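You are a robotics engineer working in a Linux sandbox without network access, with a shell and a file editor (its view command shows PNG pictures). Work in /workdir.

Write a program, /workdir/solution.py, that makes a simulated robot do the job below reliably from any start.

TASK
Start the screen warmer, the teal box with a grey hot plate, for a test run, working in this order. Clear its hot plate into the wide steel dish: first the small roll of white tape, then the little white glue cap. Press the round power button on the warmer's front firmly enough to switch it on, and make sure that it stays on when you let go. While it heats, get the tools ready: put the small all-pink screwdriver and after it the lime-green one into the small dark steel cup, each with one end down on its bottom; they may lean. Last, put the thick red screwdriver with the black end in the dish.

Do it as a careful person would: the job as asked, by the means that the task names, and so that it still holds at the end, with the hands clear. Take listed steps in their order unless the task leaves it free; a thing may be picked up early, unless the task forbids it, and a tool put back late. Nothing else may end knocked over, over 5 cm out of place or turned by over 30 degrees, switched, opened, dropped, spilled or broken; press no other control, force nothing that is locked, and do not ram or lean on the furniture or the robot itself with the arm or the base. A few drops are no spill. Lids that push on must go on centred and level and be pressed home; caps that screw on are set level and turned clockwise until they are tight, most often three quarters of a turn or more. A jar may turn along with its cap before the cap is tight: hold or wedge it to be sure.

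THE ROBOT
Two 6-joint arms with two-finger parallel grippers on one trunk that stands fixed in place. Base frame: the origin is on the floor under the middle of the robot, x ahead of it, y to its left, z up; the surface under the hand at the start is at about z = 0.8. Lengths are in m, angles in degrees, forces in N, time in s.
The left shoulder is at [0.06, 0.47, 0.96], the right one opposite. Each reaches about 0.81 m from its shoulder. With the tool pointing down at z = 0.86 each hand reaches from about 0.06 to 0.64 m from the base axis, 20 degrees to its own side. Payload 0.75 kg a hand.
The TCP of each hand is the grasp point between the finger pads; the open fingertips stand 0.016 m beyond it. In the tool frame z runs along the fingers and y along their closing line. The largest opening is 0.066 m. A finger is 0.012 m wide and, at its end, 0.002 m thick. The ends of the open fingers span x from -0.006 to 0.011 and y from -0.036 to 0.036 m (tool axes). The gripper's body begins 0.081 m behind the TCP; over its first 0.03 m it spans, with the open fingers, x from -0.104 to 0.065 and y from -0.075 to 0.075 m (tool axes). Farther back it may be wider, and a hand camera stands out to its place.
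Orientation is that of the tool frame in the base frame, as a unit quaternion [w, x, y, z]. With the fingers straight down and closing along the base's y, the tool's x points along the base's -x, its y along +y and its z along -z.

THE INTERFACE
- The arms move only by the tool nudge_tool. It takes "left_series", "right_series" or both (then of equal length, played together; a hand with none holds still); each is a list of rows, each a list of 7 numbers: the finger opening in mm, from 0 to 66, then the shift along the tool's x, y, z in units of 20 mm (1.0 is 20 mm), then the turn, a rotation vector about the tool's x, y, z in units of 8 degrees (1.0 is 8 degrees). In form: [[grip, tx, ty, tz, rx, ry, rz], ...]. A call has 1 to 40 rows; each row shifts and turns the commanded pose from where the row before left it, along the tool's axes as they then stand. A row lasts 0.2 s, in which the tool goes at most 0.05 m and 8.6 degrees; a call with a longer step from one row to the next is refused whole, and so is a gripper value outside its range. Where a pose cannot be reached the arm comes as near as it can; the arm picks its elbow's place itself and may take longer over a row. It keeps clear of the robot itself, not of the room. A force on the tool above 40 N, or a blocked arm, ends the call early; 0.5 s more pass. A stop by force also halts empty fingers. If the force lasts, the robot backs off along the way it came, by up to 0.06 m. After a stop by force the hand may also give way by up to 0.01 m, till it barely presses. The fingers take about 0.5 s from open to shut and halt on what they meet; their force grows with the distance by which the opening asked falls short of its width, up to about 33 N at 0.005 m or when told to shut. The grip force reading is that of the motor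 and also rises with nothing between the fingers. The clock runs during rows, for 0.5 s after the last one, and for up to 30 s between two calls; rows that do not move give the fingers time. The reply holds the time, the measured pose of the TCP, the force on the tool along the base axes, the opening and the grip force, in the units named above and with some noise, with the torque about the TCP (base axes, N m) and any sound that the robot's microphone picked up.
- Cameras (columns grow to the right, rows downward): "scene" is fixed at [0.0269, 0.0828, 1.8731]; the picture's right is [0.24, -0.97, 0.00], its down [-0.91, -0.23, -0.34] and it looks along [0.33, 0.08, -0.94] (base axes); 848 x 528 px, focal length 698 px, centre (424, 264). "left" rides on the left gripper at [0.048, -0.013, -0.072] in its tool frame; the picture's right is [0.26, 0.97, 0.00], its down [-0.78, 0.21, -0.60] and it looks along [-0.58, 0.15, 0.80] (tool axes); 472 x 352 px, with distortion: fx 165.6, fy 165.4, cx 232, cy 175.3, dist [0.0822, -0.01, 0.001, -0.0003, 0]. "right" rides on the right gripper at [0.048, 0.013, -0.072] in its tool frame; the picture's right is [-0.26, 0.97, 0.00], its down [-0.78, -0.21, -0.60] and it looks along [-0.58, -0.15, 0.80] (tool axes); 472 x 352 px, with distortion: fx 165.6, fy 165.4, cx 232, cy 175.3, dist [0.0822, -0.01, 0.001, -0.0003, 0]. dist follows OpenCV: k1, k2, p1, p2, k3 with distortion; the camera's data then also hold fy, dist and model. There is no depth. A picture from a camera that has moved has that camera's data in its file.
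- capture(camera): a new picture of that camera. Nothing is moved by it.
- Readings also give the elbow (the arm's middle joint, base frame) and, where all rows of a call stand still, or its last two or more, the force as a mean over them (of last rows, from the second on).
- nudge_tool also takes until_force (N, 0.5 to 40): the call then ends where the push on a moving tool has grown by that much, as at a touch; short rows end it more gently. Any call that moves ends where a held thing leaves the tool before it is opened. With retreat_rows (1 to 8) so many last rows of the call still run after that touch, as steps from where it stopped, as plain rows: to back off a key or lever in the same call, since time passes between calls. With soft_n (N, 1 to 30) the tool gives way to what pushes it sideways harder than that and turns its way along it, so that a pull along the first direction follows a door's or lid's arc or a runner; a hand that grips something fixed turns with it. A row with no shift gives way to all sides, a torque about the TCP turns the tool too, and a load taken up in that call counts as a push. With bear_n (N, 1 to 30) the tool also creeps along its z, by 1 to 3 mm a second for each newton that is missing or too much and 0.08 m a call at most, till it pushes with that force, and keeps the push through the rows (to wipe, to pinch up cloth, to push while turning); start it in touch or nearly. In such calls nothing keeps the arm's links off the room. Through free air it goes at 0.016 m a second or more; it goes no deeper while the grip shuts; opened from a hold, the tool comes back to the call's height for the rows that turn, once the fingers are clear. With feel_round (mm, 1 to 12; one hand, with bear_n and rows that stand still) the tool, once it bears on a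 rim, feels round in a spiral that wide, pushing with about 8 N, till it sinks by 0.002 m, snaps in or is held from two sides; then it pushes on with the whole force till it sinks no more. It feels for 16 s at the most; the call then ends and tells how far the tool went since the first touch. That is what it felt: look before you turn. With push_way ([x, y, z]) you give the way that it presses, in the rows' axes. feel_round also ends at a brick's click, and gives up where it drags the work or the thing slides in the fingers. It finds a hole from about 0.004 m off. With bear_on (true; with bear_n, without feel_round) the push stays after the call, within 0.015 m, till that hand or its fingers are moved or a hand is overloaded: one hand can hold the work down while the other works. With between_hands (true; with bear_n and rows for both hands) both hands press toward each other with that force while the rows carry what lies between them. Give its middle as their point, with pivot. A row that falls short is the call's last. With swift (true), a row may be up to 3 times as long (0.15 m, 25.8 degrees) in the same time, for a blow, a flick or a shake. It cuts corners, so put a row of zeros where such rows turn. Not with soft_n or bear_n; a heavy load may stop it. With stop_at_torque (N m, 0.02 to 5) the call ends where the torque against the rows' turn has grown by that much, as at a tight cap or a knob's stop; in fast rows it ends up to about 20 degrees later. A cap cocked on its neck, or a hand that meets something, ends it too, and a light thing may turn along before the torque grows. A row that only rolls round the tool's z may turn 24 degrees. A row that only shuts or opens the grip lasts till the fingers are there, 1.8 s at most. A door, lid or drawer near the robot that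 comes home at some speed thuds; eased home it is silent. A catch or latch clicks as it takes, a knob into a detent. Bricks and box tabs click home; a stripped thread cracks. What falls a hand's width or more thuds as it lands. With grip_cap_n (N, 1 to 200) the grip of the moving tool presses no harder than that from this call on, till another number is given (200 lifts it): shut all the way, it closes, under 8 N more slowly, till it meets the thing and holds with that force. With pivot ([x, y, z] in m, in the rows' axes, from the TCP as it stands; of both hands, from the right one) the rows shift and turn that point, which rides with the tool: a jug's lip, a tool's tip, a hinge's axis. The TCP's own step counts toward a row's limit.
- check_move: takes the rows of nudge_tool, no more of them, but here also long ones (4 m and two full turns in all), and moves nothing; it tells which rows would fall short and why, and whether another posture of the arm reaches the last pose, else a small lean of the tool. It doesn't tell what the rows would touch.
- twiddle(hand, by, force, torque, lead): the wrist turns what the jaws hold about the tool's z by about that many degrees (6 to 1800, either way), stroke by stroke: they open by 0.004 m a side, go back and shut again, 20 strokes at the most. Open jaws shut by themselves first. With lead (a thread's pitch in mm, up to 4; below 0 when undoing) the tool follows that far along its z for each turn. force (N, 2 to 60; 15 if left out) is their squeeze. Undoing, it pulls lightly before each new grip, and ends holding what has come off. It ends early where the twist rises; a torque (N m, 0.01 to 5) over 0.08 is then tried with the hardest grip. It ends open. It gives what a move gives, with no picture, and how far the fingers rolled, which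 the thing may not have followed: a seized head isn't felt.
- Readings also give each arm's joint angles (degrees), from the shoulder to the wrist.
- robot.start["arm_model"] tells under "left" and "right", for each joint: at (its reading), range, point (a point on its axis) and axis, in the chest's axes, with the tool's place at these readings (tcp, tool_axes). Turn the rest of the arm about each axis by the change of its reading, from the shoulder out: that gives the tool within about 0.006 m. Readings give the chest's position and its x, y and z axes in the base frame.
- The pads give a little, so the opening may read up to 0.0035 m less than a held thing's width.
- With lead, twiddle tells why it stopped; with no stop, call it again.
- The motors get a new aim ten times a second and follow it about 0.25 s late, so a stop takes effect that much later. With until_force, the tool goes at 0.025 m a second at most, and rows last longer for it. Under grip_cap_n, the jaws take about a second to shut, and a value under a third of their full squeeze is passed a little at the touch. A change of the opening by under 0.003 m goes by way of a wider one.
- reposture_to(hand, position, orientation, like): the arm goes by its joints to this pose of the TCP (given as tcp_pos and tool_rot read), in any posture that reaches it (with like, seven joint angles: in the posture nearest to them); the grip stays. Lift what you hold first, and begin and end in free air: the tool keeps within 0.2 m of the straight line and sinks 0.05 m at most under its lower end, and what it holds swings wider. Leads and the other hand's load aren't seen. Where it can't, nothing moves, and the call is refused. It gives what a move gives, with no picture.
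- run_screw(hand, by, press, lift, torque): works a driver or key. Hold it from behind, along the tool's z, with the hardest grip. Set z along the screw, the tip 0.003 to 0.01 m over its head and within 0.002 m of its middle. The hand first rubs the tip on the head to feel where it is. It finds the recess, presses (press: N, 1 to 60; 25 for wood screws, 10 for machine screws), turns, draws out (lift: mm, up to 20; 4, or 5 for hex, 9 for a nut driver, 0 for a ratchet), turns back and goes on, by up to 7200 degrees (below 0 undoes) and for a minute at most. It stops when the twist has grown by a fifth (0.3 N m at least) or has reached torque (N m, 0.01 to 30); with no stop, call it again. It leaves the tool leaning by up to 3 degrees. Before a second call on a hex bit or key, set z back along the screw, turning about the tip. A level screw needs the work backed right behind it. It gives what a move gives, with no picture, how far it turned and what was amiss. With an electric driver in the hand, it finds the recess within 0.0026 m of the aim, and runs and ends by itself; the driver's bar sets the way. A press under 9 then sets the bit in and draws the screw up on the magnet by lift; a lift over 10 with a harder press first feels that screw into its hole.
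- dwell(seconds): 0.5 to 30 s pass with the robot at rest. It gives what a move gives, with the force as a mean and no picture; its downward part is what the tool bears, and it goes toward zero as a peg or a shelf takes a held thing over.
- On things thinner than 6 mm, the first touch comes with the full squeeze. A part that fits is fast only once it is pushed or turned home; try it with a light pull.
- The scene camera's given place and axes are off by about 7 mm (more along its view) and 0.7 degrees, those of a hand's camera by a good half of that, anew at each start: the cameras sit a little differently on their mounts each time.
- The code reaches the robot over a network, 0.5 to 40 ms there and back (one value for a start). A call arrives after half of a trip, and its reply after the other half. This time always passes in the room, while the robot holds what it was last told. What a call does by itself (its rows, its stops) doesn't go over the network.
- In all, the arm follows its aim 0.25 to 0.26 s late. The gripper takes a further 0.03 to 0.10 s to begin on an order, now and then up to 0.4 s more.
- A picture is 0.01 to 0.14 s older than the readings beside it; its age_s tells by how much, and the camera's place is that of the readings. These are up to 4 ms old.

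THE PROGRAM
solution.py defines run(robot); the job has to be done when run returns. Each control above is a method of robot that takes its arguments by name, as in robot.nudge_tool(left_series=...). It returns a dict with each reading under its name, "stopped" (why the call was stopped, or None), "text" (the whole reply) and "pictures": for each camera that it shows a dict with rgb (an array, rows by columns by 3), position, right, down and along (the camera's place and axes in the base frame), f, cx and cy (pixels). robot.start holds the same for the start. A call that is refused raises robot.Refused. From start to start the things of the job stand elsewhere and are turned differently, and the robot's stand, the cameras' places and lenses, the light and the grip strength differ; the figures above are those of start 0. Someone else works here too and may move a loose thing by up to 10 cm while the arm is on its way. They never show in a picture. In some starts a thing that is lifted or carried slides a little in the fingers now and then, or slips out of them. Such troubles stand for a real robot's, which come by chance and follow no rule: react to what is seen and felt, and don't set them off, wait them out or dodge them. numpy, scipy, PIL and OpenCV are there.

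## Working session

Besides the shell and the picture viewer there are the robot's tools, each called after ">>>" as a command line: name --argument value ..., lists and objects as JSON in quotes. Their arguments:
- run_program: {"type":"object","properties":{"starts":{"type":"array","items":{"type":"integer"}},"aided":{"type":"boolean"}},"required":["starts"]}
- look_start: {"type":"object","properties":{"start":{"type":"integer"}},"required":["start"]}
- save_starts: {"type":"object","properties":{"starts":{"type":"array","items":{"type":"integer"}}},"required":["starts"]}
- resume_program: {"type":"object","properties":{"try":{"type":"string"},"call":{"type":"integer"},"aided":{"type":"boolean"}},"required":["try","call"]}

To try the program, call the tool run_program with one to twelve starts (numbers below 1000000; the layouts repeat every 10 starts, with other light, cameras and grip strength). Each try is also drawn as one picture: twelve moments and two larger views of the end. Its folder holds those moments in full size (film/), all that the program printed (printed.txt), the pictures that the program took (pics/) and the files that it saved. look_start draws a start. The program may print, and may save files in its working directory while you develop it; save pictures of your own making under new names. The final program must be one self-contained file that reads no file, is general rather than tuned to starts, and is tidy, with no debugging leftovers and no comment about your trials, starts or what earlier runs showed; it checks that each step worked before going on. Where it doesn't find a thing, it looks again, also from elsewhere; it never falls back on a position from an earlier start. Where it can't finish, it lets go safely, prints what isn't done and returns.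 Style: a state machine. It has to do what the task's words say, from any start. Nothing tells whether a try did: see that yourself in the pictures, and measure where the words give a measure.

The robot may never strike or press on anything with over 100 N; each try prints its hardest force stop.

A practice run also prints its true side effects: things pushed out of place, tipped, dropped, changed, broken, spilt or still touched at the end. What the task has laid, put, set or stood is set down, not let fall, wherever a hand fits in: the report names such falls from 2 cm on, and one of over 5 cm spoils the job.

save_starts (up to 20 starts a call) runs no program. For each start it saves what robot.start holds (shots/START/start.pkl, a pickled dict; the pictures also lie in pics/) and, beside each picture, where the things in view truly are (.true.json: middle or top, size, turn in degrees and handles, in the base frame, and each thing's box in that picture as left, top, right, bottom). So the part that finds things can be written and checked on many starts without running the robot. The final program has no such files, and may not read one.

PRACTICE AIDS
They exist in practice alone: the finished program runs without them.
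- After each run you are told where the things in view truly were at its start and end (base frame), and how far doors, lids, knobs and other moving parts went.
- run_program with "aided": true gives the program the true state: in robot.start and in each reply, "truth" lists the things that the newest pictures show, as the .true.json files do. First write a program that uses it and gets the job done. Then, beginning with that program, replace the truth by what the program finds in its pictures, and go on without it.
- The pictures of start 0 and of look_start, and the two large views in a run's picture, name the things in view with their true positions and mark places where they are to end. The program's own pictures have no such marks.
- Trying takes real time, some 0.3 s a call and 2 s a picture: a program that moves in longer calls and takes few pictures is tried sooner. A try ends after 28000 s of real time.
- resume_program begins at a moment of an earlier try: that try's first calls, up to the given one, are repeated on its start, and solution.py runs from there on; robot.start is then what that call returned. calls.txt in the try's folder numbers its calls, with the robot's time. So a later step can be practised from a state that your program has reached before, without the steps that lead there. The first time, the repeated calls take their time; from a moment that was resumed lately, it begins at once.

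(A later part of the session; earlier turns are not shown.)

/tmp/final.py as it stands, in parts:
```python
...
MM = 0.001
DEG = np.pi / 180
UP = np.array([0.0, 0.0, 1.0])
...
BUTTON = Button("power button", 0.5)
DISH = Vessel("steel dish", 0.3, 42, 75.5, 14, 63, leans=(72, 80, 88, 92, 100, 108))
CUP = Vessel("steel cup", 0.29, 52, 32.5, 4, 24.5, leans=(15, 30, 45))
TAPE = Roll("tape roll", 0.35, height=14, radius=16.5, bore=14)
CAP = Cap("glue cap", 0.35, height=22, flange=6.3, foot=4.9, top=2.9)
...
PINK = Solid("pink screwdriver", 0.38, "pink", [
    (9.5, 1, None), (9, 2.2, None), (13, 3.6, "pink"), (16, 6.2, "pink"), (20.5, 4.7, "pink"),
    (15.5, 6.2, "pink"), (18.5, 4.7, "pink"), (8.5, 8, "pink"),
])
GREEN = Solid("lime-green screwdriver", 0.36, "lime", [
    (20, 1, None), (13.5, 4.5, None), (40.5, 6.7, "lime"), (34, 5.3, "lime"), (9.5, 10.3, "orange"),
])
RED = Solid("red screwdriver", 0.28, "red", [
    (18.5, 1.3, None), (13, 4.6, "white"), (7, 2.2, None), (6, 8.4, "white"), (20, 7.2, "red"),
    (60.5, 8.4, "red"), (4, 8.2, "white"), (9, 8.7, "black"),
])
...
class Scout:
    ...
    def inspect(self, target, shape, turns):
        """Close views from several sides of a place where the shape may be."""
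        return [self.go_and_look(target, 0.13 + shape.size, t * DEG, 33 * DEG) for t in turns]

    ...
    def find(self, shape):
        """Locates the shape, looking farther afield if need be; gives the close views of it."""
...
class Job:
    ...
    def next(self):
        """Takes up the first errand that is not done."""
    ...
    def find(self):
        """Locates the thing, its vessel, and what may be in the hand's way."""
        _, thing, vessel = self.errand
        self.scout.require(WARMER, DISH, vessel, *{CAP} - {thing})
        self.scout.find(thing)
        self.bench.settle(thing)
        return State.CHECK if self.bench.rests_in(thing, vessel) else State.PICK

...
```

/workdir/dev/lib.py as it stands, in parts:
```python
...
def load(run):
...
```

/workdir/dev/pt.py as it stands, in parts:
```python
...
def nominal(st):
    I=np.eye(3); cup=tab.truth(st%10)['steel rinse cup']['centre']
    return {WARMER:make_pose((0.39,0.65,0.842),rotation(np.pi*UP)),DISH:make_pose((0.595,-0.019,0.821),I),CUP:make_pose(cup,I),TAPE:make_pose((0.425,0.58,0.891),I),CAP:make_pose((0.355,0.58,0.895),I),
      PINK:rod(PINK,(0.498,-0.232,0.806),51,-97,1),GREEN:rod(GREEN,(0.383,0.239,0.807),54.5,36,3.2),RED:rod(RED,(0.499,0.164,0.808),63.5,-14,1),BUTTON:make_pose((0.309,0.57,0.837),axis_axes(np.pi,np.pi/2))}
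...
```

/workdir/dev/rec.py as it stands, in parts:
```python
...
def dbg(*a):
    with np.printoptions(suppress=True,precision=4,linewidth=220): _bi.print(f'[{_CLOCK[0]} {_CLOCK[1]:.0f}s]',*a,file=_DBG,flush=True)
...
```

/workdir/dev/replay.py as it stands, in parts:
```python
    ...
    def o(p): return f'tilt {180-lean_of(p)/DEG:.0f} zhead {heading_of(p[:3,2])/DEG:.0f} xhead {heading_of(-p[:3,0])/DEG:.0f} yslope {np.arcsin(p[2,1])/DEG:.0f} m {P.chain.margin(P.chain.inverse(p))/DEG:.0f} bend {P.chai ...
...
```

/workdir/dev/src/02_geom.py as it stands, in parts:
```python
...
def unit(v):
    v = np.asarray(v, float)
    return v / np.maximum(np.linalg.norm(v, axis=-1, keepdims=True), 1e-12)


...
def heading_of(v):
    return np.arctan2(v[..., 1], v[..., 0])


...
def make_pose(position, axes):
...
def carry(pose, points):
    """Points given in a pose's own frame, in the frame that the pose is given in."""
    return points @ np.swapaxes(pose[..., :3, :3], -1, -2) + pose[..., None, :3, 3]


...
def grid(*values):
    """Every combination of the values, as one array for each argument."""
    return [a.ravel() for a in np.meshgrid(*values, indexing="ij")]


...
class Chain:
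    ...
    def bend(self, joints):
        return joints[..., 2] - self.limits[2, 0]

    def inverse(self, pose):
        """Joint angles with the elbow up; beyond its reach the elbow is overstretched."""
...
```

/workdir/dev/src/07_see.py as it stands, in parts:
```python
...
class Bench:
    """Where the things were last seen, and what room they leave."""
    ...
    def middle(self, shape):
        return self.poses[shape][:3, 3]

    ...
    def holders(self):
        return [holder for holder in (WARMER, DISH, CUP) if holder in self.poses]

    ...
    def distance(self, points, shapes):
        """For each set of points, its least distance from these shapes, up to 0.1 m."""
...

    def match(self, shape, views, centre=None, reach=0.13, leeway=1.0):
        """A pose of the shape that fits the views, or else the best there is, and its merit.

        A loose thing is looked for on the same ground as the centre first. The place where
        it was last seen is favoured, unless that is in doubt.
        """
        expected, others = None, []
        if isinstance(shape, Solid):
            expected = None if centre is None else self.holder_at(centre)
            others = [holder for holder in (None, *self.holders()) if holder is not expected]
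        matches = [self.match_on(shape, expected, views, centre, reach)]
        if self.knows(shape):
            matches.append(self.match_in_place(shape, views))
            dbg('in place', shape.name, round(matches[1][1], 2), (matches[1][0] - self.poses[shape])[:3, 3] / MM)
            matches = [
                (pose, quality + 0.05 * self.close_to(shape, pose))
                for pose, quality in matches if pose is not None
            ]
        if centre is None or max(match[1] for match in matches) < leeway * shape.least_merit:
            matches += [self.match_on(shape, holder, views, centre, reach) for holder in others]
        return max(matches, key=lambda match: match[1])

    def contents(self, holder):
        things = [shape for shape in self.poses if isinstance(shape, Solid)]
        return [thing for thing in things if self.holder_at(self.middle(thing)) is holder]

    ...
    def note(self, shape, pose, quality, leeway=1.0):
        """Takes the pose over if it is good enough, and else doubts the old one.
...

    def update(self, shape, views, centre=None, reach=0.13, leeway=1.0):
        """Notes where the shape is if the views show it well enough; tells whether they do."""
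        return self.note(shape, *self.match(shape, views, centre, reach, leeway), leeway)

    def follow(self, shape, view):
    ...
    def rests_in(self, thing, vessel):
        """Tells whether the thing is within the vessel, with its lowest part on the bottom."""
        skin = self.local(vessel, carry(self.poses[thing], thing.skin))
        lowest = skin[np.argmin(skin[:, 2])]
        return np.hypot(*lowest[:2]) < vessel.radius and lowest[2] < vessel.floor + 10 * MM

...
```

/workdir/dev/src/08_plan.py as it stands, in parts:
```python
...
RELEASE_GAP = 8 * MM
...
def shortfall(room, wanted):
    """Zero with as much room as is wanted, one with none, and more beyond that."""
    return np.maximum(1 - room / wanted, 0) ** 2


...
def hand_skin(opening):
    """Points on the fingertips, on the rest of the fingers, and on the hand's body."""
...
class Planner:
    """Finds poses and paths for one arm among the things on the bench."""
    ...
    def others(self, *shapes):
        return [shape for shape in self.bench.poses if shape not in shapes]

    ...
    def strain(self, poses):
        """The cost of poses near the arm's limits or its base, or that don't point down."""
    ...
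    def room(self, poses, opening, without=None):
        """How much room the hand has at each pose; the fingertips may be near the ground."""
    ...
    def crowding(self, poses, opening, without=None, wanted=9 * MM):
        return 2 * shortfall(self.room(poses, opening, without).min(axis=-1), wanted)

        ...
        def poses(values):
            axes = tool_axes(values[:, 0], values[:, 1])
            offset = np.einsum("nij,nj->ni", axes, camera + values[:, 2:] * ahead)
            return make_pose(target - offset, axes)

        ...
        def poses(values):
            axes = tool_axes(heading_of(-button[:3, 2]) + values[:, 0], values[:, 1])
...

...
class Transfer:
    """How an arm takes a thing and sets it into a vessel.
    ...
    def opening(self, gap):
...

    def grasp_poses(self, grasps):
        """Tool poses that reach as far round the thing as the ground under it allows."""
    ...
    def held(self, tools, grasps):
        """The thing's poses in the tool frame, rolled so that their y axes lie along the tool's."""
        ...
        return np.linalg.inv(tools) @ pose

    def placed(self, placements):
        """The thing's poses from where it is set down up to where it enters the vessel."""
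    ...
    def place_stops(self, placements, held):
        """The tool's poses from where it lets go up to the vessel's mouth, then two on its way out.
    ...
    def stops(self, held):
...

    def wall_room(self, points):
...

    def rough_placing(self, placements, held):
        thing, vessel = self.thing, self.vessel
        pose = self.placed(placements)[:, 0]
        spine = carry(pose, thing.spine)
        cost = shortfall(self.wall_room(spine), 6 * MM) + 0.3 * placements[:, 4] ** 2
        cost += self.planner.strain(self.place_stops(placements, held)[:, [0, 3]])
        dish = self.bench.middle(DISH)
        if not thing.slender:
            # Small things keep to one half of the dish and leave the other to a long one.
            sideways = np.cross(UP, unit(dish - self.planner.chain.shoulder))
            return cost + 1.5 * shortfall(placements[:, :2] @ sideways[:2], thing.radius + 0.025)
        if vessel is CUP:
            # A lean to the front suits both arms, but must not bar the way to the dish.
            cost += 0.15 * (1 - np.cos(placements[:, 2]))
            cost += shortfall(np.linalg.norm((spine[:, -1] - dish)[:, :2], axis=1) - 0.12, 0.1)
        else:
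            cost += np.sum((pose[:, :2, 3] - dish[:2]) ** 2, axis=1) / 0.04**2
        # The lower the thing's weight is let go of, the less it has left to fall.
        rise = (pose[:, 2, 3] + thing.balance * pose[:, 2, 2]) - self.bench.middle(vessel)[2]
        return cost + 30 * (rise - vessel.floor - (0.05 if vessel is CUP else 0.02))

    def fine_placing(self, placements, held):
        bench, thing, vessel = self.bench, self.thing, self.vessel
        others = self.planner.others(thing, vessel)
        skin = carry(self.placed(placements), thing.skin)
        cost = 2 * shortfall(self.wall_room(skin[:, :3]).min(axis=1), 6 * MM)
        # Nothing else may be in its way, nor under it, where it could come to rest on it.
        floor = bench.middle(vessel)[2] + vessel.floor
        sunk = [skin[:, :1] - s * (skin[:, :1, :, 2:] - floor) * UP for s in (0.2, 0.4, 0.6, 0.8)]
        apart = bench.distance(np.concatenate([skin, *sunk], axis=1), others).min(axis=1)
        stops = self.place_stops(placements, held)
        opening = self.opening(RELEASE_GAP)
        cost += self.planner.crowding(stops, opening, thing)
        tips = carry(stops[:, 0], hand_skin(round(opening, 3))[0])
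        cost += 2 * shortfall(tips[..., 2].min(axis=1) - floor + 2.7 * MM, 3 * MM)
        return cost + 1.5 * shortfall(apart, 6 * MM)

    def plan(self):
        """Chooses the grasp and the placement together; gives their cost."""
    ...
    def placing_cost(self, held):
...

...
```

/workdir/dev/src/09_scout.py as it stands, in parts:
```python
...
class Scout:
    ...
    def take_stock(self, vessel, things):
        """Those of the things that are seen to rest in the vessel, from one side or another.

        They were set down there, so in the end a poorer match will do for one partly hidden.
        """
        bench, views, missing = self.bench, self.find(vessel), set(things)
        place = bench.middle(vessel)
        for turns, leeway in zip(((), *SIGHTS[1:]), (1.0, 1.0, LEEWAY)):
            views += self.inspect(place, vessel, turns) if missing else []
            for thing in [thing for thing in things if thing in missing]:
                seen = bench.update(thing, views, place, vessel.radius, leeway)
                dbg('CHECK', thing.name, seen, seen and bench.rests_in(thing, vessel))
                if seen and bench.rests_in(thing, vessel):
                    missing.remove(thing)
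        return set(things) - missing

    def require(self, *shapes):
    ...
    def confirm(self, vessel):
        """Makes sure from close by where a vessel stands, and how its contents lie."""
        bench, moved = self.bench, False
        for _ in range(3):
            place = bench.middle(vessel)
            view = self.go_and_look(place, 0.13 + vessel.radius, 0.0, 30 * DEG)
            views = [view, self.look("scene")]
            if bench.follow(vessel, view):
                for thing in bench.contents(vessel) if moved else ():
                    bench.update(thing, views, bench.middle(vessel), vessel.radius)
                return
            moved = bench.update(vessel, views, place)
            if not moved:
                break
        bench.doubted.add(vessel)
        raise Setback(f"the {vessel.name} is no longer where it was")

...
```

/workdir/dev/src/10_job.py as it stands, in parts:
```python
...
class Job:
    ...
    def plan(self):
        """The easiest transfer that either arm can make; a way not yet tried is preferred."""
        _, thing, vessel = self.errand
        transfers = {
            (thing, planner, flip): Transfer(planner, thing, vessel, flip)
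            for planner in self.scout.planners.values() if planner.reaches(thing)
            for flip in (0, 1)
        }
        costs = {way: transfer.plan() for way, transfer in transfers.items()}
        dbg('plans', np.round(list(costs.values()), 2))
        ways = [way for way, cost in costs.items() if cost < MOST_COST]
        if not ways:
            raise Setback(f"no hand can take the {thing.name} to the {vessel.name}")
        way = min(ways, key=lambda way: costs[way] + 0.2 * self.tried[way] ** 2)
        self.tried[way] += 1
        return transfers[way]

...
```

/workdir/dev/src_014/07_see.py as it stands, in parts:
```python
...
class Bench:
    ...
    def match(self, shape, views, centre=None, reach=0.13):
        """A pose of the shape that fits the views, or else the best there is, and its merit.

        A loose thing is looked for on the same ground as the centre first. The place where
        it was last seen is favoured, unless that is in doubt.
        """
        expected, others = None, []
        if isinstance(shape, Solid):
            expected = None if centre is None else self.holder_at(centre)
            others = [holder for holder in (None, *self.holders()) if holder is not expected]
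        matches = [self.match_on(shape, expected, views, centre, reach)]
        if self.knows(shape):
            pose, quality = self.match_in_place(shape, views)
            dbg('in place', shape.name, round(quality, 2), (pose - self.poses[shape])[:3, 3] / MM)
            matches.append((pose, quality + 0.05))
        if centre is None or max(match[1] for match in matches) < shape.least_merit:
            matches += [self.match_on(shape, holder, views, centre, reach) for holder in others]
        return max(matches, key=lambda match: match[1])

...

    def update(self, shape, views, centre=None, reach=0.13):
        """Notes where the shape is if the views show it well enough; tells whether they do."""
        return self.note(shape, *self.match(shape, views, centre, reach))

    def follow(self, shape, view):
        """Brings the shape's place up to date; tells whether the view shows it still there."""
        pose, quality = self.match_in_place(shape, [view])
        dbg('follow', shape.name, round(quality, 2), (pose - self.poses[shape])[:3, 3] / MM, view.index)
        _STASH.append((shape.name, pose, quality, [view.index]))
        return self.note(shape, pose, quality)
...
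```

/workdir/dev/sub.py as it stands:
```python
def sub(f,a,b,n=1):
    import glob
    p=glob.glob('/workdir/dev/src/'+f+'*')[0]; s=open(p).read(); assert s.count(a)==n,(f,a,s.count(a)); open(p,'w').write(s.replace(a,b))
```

```bash
cd /workdir && cat > dev/t8.py <<'E'
exec(open('/workdir/dev/replay.py').read())
d,vs,rig=load('017_start203')
def detail(T):
    P=T.planner; B=T.bench; tools,depth=T.grasp_poses(T.grasp[None]); held=T.held(tools,T.grasp[None]); st=T.place_stops(T.placement[None],held)[0]
    u=unit((B.middle(DISH)-P.chain.shoulder)*(1,1,0)); s=np.cross(UP,u); p=np.r_[T.placement[:2],0]
    print('   angle %.0f h %.1f depth %.1f | radial %.0f lateral %.0f head %.0f bend'%(T.grasp[1]/DEG,T.grasp[0]/MM,depth[0]/MM,p@u/MM,p@s/MM,heading_of(st[0,:3,2])/DEG),(P.chain.bend(P.chain.inverse(st))/DEG).round()[[0,3]],'strain',P.strain(st[[0,3]]).round(2),'placing',T.placing_cost(held[0]).round(2))
    for nm,sk in zip(('tips','fingers','body'),hand_skin(round(T.opening(RELEASE_GAP),3))):
        pts=carry(st,sk); print('     ',nm,{o.name[-5:]:(B.distance(pts,[o])/MM).round()[:3].tolist() for o in P.others(T.thing) if B.distance(pts,[o]).min()<0.013},'low',round((pts[0,:,2].min()-0.8)/MM))
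    return T.placed(T.placement[None])[0,0]
if __name__=='__main__':
    B=Bench(); B.poses=nominal(3); del B.poses[BUTTON]
    for th in (TAPE,CAP,RED)[:int(sys.argv[1])]:
        R=[]
        for f in (0,1):
            T=Transfer(Planner(rig.arms['left'],B),th,DISH,f); c=T.plan(); print(th.name,f,round(c,2),end=''); R.append((c,detail(T)))
        B.poses[th]=min(R,key=lambda r:r[0])[1]
E
export OMP_NUM_THREADS=1; python3 dev/t8.py 3
```

```text
tape roll 0 2.04   angle 43 h 2.5 depth 4.9 | radial -15 lateral 11 head -44 bend [40. 38.] strain 0.17 placing 1.74
      tips {} low 19
      fingers {' dish': [3.0, 13.0, 28.0]} low 27
      body {} low 43
tape roll 1 2.38   angle 44 h 2.0 depth 6.1 | radial -14 lateral 26 head -34 bend [43. 41.] strain 0.03 placing 2.22
      tips {' dish': [9.0, 13.0, 21.0]} low 18
      fingers {' dish': [0.0, 2.0, 17.0]} low 24
      body {} low 18
glue cap 0 2.26   angle 46 h -2.2 depth 5.8 | radial -16 lateral 43 head -49 bend [43. 41.] strain 0.02 placing 2.14
      tips {' dish': [2.0, 7.0, 15.0], ' roll': [-0.0, 2.0, 19.0]} low 17
      fingers {' dish': [-0.0, 0.0, 15.0], ' roll': [0.0, 8.0, 27.0]} low 25
      body {} low 36
glue cap 1 2.14   angle 38 h -1.9 depth 6.3 | radial -40 lateral 26 head -59 bend [44. 41.] strain 0.02 placing 2.04
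      tips {' dish': [5.0, 10.0, 17.0], ' roll': [4.0, 8.0, 23.0]} low 18
      fingers {' dish': [0.0, 0.0, 16.0], ' roll': [12.0, 21.0, 35.0]} low 25
      body {} low 35
red screwdriver 0 1.53   angle 97 h 5.5 depth 5.8 | radial 22 lateral 30 head -61 bend [42. 40.] strain 0.06 placing 1.41
      tips {} low 28
      fingers {' dish': [7.0, 16.0, 31.0], ' roll': [6.0, 16.0, 34.0]} low 29
      body {} low 25
red screwdriver 1 1.19   angle 96 h 6.2 depth 6.2 | radial 20 lateral 37 head -58 bend [40. 38.] strain 0.12 placing 1.12
      tips {} low 28
      fingers {' dish': [10.0, 20.0, 35.0], ' roll': [8.0, 18.0, 34.0]} low 30
      body {} low 31
```

```bash
cd /workdir && cp dev/src/08_plan.py /tmp/08.bak && python3 - <<'E'
exec(open('/workdir/dev/sub.py').read())
sub('08','''            # Small things keep to one half of the dish and leave the other to a long one.
            sideways = np.cross(UP, unit(dish - self.planner.chain.shoulder))
            return cost + 1.5 * shortfall(placements[:, :2] @ sideways[:2], thing.radius + 0.025)
''','''            # Small things keep to the near half of the dish and leave its middle to a long one.
            nearer = placements[:, :2] @ unit(self.planner.chain.shoulder - dish)[:2]
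            return cost + shortfall(nearer - thing.radius + 0.015, 0.025)
''')
sub('08','''        cost += self.planner.crowding(stops, opening, thing)
        tips = carry(stops[:, 0], hand_skin(round(opening, 3))[0])
''','''        cost += self.planner.crowding(stops, opening, thing)
        tips, fingers = (carry(stops[:, 0], skin) for skin in hand_skin(round(opening, 3))[:2])
        cost += 4 * shortfall(self.wall_room(fingers), 4 * MM)
''')
E
export OMP_NUM_THREADS=1; python3 dev/t8.py 3
```

```text
tape roll 0 0.83   angle 40 h 2.5 depth 5.0 | radial -24 lateral 0 head -42 bend [41. 38.] strain 0.13 placing 0.54
      tips {} low 18
      fingers {' dish': [5.0, 15.0, 30.0]} low 27
      body {} low 48
tape roll 1 3.47   angle 39 h 1.9 depth 5.8 | radial -10 lateral -1 head -35 bend [32. 29.] strain 1.53 placing 3.34
      tips {} low 18
      fingers {' dish': [3.0, 13.0, 29.0]} low 25
      body {} low 33
glue cap 0 2.83   angle 51 h -1.5 depth 6.3 | radial 9 lateral -0 head -43 bend [38. 36.] strain 0.3 placing 2.69
      tips {} low 18
      fingers {' dish': [11.0, 19.0, 34.0], ' roll': [2.0, 11.0, 28.0]} low 24
      body {' dish': [6.0, 14.0, 25.0]} low 28
glue cap 1 4.85   angle 46 h -1.5 depth 6.3 | radial 3 lateral 0 head -37 bend [36. 34.] strain 0.49 placing 4.66
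      tips {' roll': [6.0, 8.0, 24.0]} low 19
      fingers {' dish': [4.0, 13.0, 30.0], ' roll': [-3.0, 7.0, 25.0]} low 24
      body {} low 12
red screwdriver 0 1.7   angle 60 h 15.1 depth 5.8 | radial -45 lateral 33 head -43 bend [37. 35.] strain 0.43 placing 1.43
      tips {' roll': [9.0, 20.0, 38.0], 'e cap': [7.0, 13.0, 29.0]} low 33
      fingers {' dish': [10.0, 22.0, 39.0], ' roll': [7.0, 20.0, 39.0], 'e cap': [11.0, 20.0, 35.0]} low 37
      body {} low 22
red screwdriver 1 1.91   angle 59 h 17.4 depth 3.9 | radial -43 lateral 35 head -42 bend [40. 38.] strain 0.15 placing 1.03
      tips {' roll': [7.0, 19.0, 36.0], 'e cap': [7.0, 13.0, 27.0]} low 31
      fingers {' roll': [7.0, 20.0, 39.0], 'e cap': [13.0, 21.0, 35.0]} low 37
      body {} low 41
```

```bash
cd /workdir && cat > dev/t9.py <<'E'
exec(open('/workdir/dev/t8.py').read().split("if __name__")[0])
B=Bench(); B.poses=nominal(3); del B.poses[BUTTON]
for th in (TAPE,CAP):
  T=Transfer(Planner(rig.arms['left'],B),th,DISH,0); P=T.planner
  u=unit((B.middle(DISH)-P.chain.shoulder)*(1,1,0)); s=np.cross(UP,u)
  for minbend in (36,):
    print(th.name,'bend>=',minbend,'cols lateral 0,10,20,30,40: room/tilt/heading')
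    for rad in (0,-10,-20,-30,-40):
        row=[]
        for lat in (0,10,20,30,40):
            ang,head=grid(np.arange(10,56,2)*DEG,heading_of(u)+np.arange(-30,31,5)*DEG); n=len(ang)
            g=np.column_stack([np.full(n,2.5*MM if th is TAPE else -2*MM),ang,np.zeros(n)]); tools,depth=T.grasp_poses(g); held=T.held(tools,g)
            p=(rad*u+lat*s)[:2]*MM; pl=np.column_stack([np.tile(p,(n,1)),head,np.zeros((n,2))]); st=T.place_stops(pl,held)
            bend=P.chain.bend(P.chain.inverse(st[:,[0,3]])).min(axis=1)/DEG
            sk=hand_skin(round(T.opening(RELEASE_GAP),3)); room=np.minimum(T.wall_room(carry(st[:,0],np.vstack(sk[:2]))),B.distance(carry(st[:,0],sk[2]),[DISH])-0.004)
            room[bend<minbend]=-1; k=room.argmax(); row.append('%3.0f/%2.0f/%3.0f'%(room[k]/MM,ang[k]/DEG,(head[k]-heading_of(u))/DEG))
        print('  radial',rad,*row,sep='   ')
E
python3 dev/t9.py
```

```text
tape roll bend>= 36 cols lateral 0,10,20,30,40: room/tilt/heading
  radial   0     3/48/ -5     2/48/ 10     1/50/ 15    -1/48/ 10   -10/48/ 10
  radial   -10     5/44/  0     3/44/  5     1/46/ 15    -4/44/  5   -13/48/ 20
  radial   -20     4/42/  0     3/42/-10    -1/44/  5    -8/44/ 20   -15/44/ 20
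  radial   -30     3/38/  0     2/40/-15    -4/44/-25   -12/44/-25   -20/44/ 30
  radial   -40    -0/36/  0    -0/36/ -5    -8/36/-10   -15/36/-10   -22/36/-10
glue cap bend>= 36 cols lateral 0,10,20,30,40: room/tilt/heading
  radial   0     7/48/ -5     3/48/  5     2/48/  5     0/48/  5    -8/48/  5
  radial   -10     6/44/  0     4/44/  5     2/46/ 10     1/46/ 10    -5/46/ 15
  radial   -20     5/42/ 10     3/42/-10     2/44/ 20    -1/42/ 10    -8/42/ 10
  radial   -30     5/38/  0     3/40/-15     0/40/-15    -6/42/ 25   -11/42/ 25
  radial   -40     2/36/  0    -0/36/-10    -4/40/-25   -12/42/-25   -18/42/ 30
```

```bash
cd /workdir && python3 - <<'E'
exec(open('/workdir/dev/sub.py').read())
sub('08','''            # Small things keep to the near half of the dish and leave its middle to a long one.
            nearer = placements[:, :2] @ unit(self.planner.chain.shoulder - dish)[:2]
            return cost + shortfall(nearer - thing.radius + 0.015, 0.025)
''','''            # The first thing keeps to the near side, and leaves the middle to the next.
            nearer = placements[:, :2] @ unit(self.planner.chain.shoulder - dish)[:2]
            return cost + 3 * shortfall(nearer, 0.035) * (not self.bench.contents(DISH))
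''')
sub('07','''    def match(self, shape, views, centre=None, reach=0.13, leeway=1.0):''','''    def match(self, shape, views, centre=None, reach=0.13, elsewhere=True):''')
sub('07','''        A loose thing is looked for on the same ground as the centre first. The place where
        it was last seen is favoured, unless that is in doubt.
''','''        A loose thing is looked for on the same ground as the centre, and only then elsewhere.
        The place where it was last seen is favoured, unless that is in doubt.
''')
sub('07','''            others = [holder for holder in (None, *self.holders()) if holder is not expected]
''','''            others = [h for h in (None, *self.holders()) if elsewhere and h is not expected]
''')
sub('07','''< leeway * shape.least_merit:
            matches +=''','''< shape.least_merit:
            matches +=''')
sub('07','''    def update(self, shape, views, centre=None, reach=0.13, leeway=1.0):''','''    def update(self, shape, views, centre=None, reach=0.13):''')
sub('07','''        return self.note(shape, *self.match(shape, views, centre, reach, leeway), leeway)
''','''        return self.note(shape, *self.match(shape, views, centre, reach))

    def seen_in(self, thing, vessel, views, leeway=1.0):
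        """Notes how the thing lies in the vessel; tells whether it is seen to rest there."""
        match = self.match(thing, views, self.middle(vessel), vessel.radius, elsewhere=False)
        return self.note(thing, *match, leeway) and self.rests_in(thing, vessel)
''')
sub('09','''        bench, views, missing = self.bench, self.find(vessel), set(things)
        place = bench.middle(vessel)
''','''        bench, views, missing = self.bench, self.find(vessel), list(things)
''')
sub('09','''            views += self.inspect(place, vessel, turns) if missing else []
            for thing in [thing for thing in things if thing in missing]:
                seen = bench.update(thing, views, place, vessel.radius, leeway)
                dbg('CHECK', thing.name, seen, seen and bench.rests_in(thing, vessel))
                if seen and bench.rests_in(thing, vessel):
                    missing.remove(thing)
        return set(things) - missing
''','''            views += self.inspect(bench.middle(vessel), vessel, turns) if missing else []
            missing = [t for t in missing if not bench.seen_in(t, vessel, views, leeway)]
            dbg('CHECK missing', [t.name for t in missing])
        return set(things) - set(missing)
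''')
sub('09','''                    bench.update(thing, views, bench.middle(vessel), vessel.radius)
''','''                    bench.seen_in(thing, vessel, views)
''')
sub('10','''        if not ways:
            raise''','''        if not ways:
            self.bench.doubted.add(thing)
            raise''')
E
export OMP_NUM_THREADS=1; python3 dev/t8.py 3
```

```text
tape roll 0 1.13   angle 40 h 2.5 depth 5.0 | radial -24 lateral 0 head -43 bend [41. 38.] strain 0.13 placing 0.84
      tips {} low 18
      fingers {' dish': [5.0, 15.0, 30.0]} low 27
      body {} low 48
tape roll 1 4.49   angle 39 h 2.3 depth 6.3 | radial -11 lateral -1 head -35 bend [32. 29.] strain 1.49 placing 4.37
      tips {} low 18
      fingers {' dish': [3.0, 13.0, 29.0]} low 25
      body {} low 33
glue cap 0 1.8   angle 51 h -1.5 depth 6.3 | radial 9 lateral -0 head -43 bend [38. 36.] strain 0.3 placing 1.66
      tips {} low 18
      fingers {' dish': [11.0, 19.0, 34.0], ' roll': [2.0, 11.0, 28.0]} low 24
      body {' dish': [6.0, 14.0, 25.0]} low 28
glue cap 1 3.92   angle 46 h -1.5 depth 6.3 | radial 9 lateral 4 head -36 bend [32. 29.] strain 1.38 placing 3.76
      tips {' roll': [13.0, 14.0, 27.0]} low 19
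      fingers {' dish': [7.0, 15.0, 32.0], ' roll': [-1.0, 9.0, 27.0]} low 24
      body {} low 14
red screwdriver 0 1.84   angle 59 h 14.3 depth 5.1 | radial -44 lateral 30 head -46 bend [38. 35.] strain 0.39 placing 1.66
      tips {' roll': [12.0, 23.0, 41.0], 'e cap': [8.0, 14.0, 30.0]} low 35
      fingers {' dish': [7.0, 19.0, 37.0], ' roll': [10.0, 23.0, 41.0], 'e cap': [12.0, 20.0, 36.0]} low 39
      body {} low 21
red screwdriver 1 1.94   angle 59 h 18.7 depth 4.0 | radial -43 lateral 33 head -41 bend [40. 37.] strain 0.2 placing 1.12
      tips {' roll': [7.0, 19.0, 36.0], 'e cap': [8.0, 14.0, 28.0]} low 31
      fingers {' roll': [7.0, 21.0, 39.0]} low 37
      body {} low 43
```

```bash
cd /workdir && cat > dev/t10.py <<'E'
exec(open('/workdir/dev/t8.py').read().split("if __name__")[0])
import multiprocessing as mp
L={'A1':((-20,-13),(-18,20)),'A2':((-20,13),(-18,-20)),'B':((-24,0),(9,0)),'B2':((-24,-8),(0,14)),'B3':((-24,8),(0,-14)),'old':((-15,11),(-40,26))}
def one(st):
    B=Bench(); B.poses=nominal(st); del B.poses[BUTTON]; out=[]
    for th,side in ((PINK,'right'),(GREEN,'left')):
        Ts=[Transfer(Planner(rig.arms[side],B),th,CUP,f) for f in (0,1)]; T=Ts[np.argmin([T.plan() for T in Ts])]; B.poses[th]=T.placed(T.placement[None])[0,0]
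    P=Planner(rig.arms['left'],B); u=unit((B.middle(DISH)-P.chain.shoulder)*(1,1,0)); s=np.cross(UP,u)
    for k,ps in L.items():
        for th,(r,l) in zip((TAPE,CAP),ps): B.poses[th]=make_pose(B.middle(DISH)+(r*u+l*s)*MM+(DISH.floor+th.length/2)*UP,np.eye(3))
        Ts=[Transfer(P,RED,DISH,f) for f in (0,1)]; c=[T.plan() for T in Ts]; T=Ts[np.argmin(c)]; p=T.placed(T.placement[None])[0,0]; m=(p[:3,3]-B.middle(DISH))/MM
        out.append(f'{k} {min(c):.2f} mid r{m@u:.0f} l{m@s:.0f} z{p[2,3]:.3f} h{(heading_of(p[:3,2])-heading_of(u))/DEG:.0f}')
    return st,out
for st,o in mp.Pool(2).map(one,[1,3]): print(st,*o,sep='\n   ')
E
export OMP_NUM_THREADS=1; time python3 dev/t10.py
```

```text
1
   A1 1.29 mid r9 l-8 z0.846 h99
   A2 1.26 mid r11 l-9 z0.845 h93
   B 2.34 mid r21 l27 z0.846 h175
   B2 1.79 mid r14 l-13 z0.846 h82
   B3 2.07 mid r20 l-31 z0.845 h99
   old 1.08 mid r12 l-21 z0.843 h84
3
   A1 1.40 mid r14 l-11 z0.844 h91
   A2 1.29 mid r14 l4 z0.846 h-113
   B 2.42 mid r22 l-23 z0.846 h82
   B2 1.36 mid r15 l-14 z0.846 h82
   B3 2.29 mid r16 l-7 z0.846 h108
   old 1.06 mid r10 l-23 z0.844 h79
real	1m30.013s
user	2m43.905s
sys	0m12.162s
```

```bash
cd /workdir && python3 - <<'E'
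exec(open('/workdir/dev/sub.py').read())
sub('08','''            # The first thing keeps to the near side, and leaves the middle to the next.
            nearer = placements[:, :2] @ unit(self.planner.chain.shoulder - dish)[:2]
            return cost + 3 * shortfall(nearer, 0.035) * (not self.bench.contents(DISH))
''','''            # Small things go side by side in the near half, and leave the middle to a long one.
            near = unit((self.planner.chain.shoulder - dish) * (1, 1, 0))
            nearer, aside = (placements[:, :2] @ way[:2] for way in (near, np.cross(near, UP)))
            return cost + 3 * (shortfall(nearer, 0.02) + shortfall(np.abs(aside), 0.024))
''')
E
export OMP_NUM_THREADS=1; python3 dev/t8.py 3
```

```text
tape roll 0 2.27   angle 42 h 2.5 depth 4.9 | radial -16 lateral -11 head -38 bend [39. 36.] strain 0.26 placing 1.98
      tips {} low 18
      fingers {' dish': [4.0, 14.0, 29.0]} low 27
      body {} low 45
tape roll 1 6.33   angle 39 h 2.5 depth 6.5 | radial -11 lateral -1 head -35 bend [32. 29.] strain 1.5 placing 6.2
      tips {} low 18
      fingers {' dish': [3.0, 12.0, 29.0]} low 25
      body {} low 33
glue cap 0 2.41   angle 42 h -1.5 depth 6.3 | radial -16 lateral 22 head -40 bend [38. 35.] strain 0.39 placing 2.29
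      tips {' roll': [1.0, 4.0, 20.0]} low 17
      fingers {' dish': [3.0, 13.0, 27.0], ' roll': [1.0, 9.0, 27.0]} low 26
      body {} low 44
glue cap 1 7.07   angle 39 h -1.5 depth 6.3 | radial -10 lateral 21 head -49 bend [32. 28.] strain 1.71 placing 6.96
      tips {' roll': [0.0, 4.0, 21.0]} low 19
      fingers {' dish': [1.0, 9.0, 26.0], ' roll': [0.0, 8.0, 27.0]} low 25
      body {} low 32
red screwdriver 0 1.85   angle 76 h 11.9 depth 5.8 | radial -8 lateral 56 head -50 bend [38. 36.] strain 0.31 placing 1.78
      tips {' roll': [7.0, 14.0, 31.0]} low 28
      fingers {' dish': [5.0, 14.0, 28.0], ' roll': [3.0, 13.0, 31.0], 'e cap': [3.0, 11.0, 26.0]} low 29
      body {} low 32
red screwdriver 1 1.86   angle 69 h 15.6 depth 5.2 | radial -7 lateral 56 head -56 bend [38. 37.] strain 0.24 placing 1.6
      tips {' roll': [7.0, 15.0, 31.0]} low 25
      fingers {' dish': [7.0, 15.0, 29.0], ' roll': [4.0, 13.0, 31.0], 'e cap': [4.0, 12.0, 26.0]} low 28
      body {' dish': [12.0, 19.0, 32.0]} low 31
```

```bash
cd /workdir && cat > /tmp/a.py <<'E'
import glob,pickle,numpy as np
R=[]
for f in sorted(glob.glob('runs/01[034567]_*/log.pkl')):
    d=pickle.load(open(f,'rb'))
    for i,(n,k,r) in enumerate(d['calls']):
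        if n!='nudge_tool': continue
        s='left' if 'left_series' in k else 'right'
        b=r[s+'_joint angles'][3]-11.3; F=np.linalg.norm(r[s+'_force']); R.append((b,F,bool(r['stopped'])))
        if r['stopped']: print(f.split('/')[1],i+1,s,round(b),round(F),r['stopped'][:60])
R=np.array(R)
for a in range(21,51,3):
    m=(R[:,0]>=a)&(R[:,0]<a+3)
    if m.any(): print(a,m.sum(),np.percentile(R[m,1],[50,90,100]).round(),int(R[m,2].sum()))
E
python3 /tmp/a.py
```

```text
010_start2 2 right -10 15 stopped in row 34 (right hand): the arm was blocked; the com
010_start3 123 left 19 32 stopped in row 4 (left hand): the force on the tool passed i
010_start3 127 left 22 36 stopped in row 3 (left hand): the force on the tool passed i
010_start3 132 left 26 28 stopped in row 2 (left hand): the force on the tool passed i
014_start26 207 left 104 3 stopped in row 1 (left hand): the force on the tool passed i
016_start101 323 left 92 15 stopped in row 22 (left hand): the force on the tool passed 
016_start105 1 right 19 36 stopped in row 3 (right hand): the force on the tool passed 
21 5 [26. 36. 36.] 1
24 7 [26. 36. 38.] 1
27 10 [13. 33. 34.] 0
30 9 [28. 35. 36.] 0
33 42 [19. 34. 39.] 0
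36 282 [16. 30. 37.] 0
39 965 [11. 27. 36.] 0
42 459 [11. 25. 32.] 0
45 200 [11. 28. 32.] 0
48 226 [ 9. 27. 31.] 0
```

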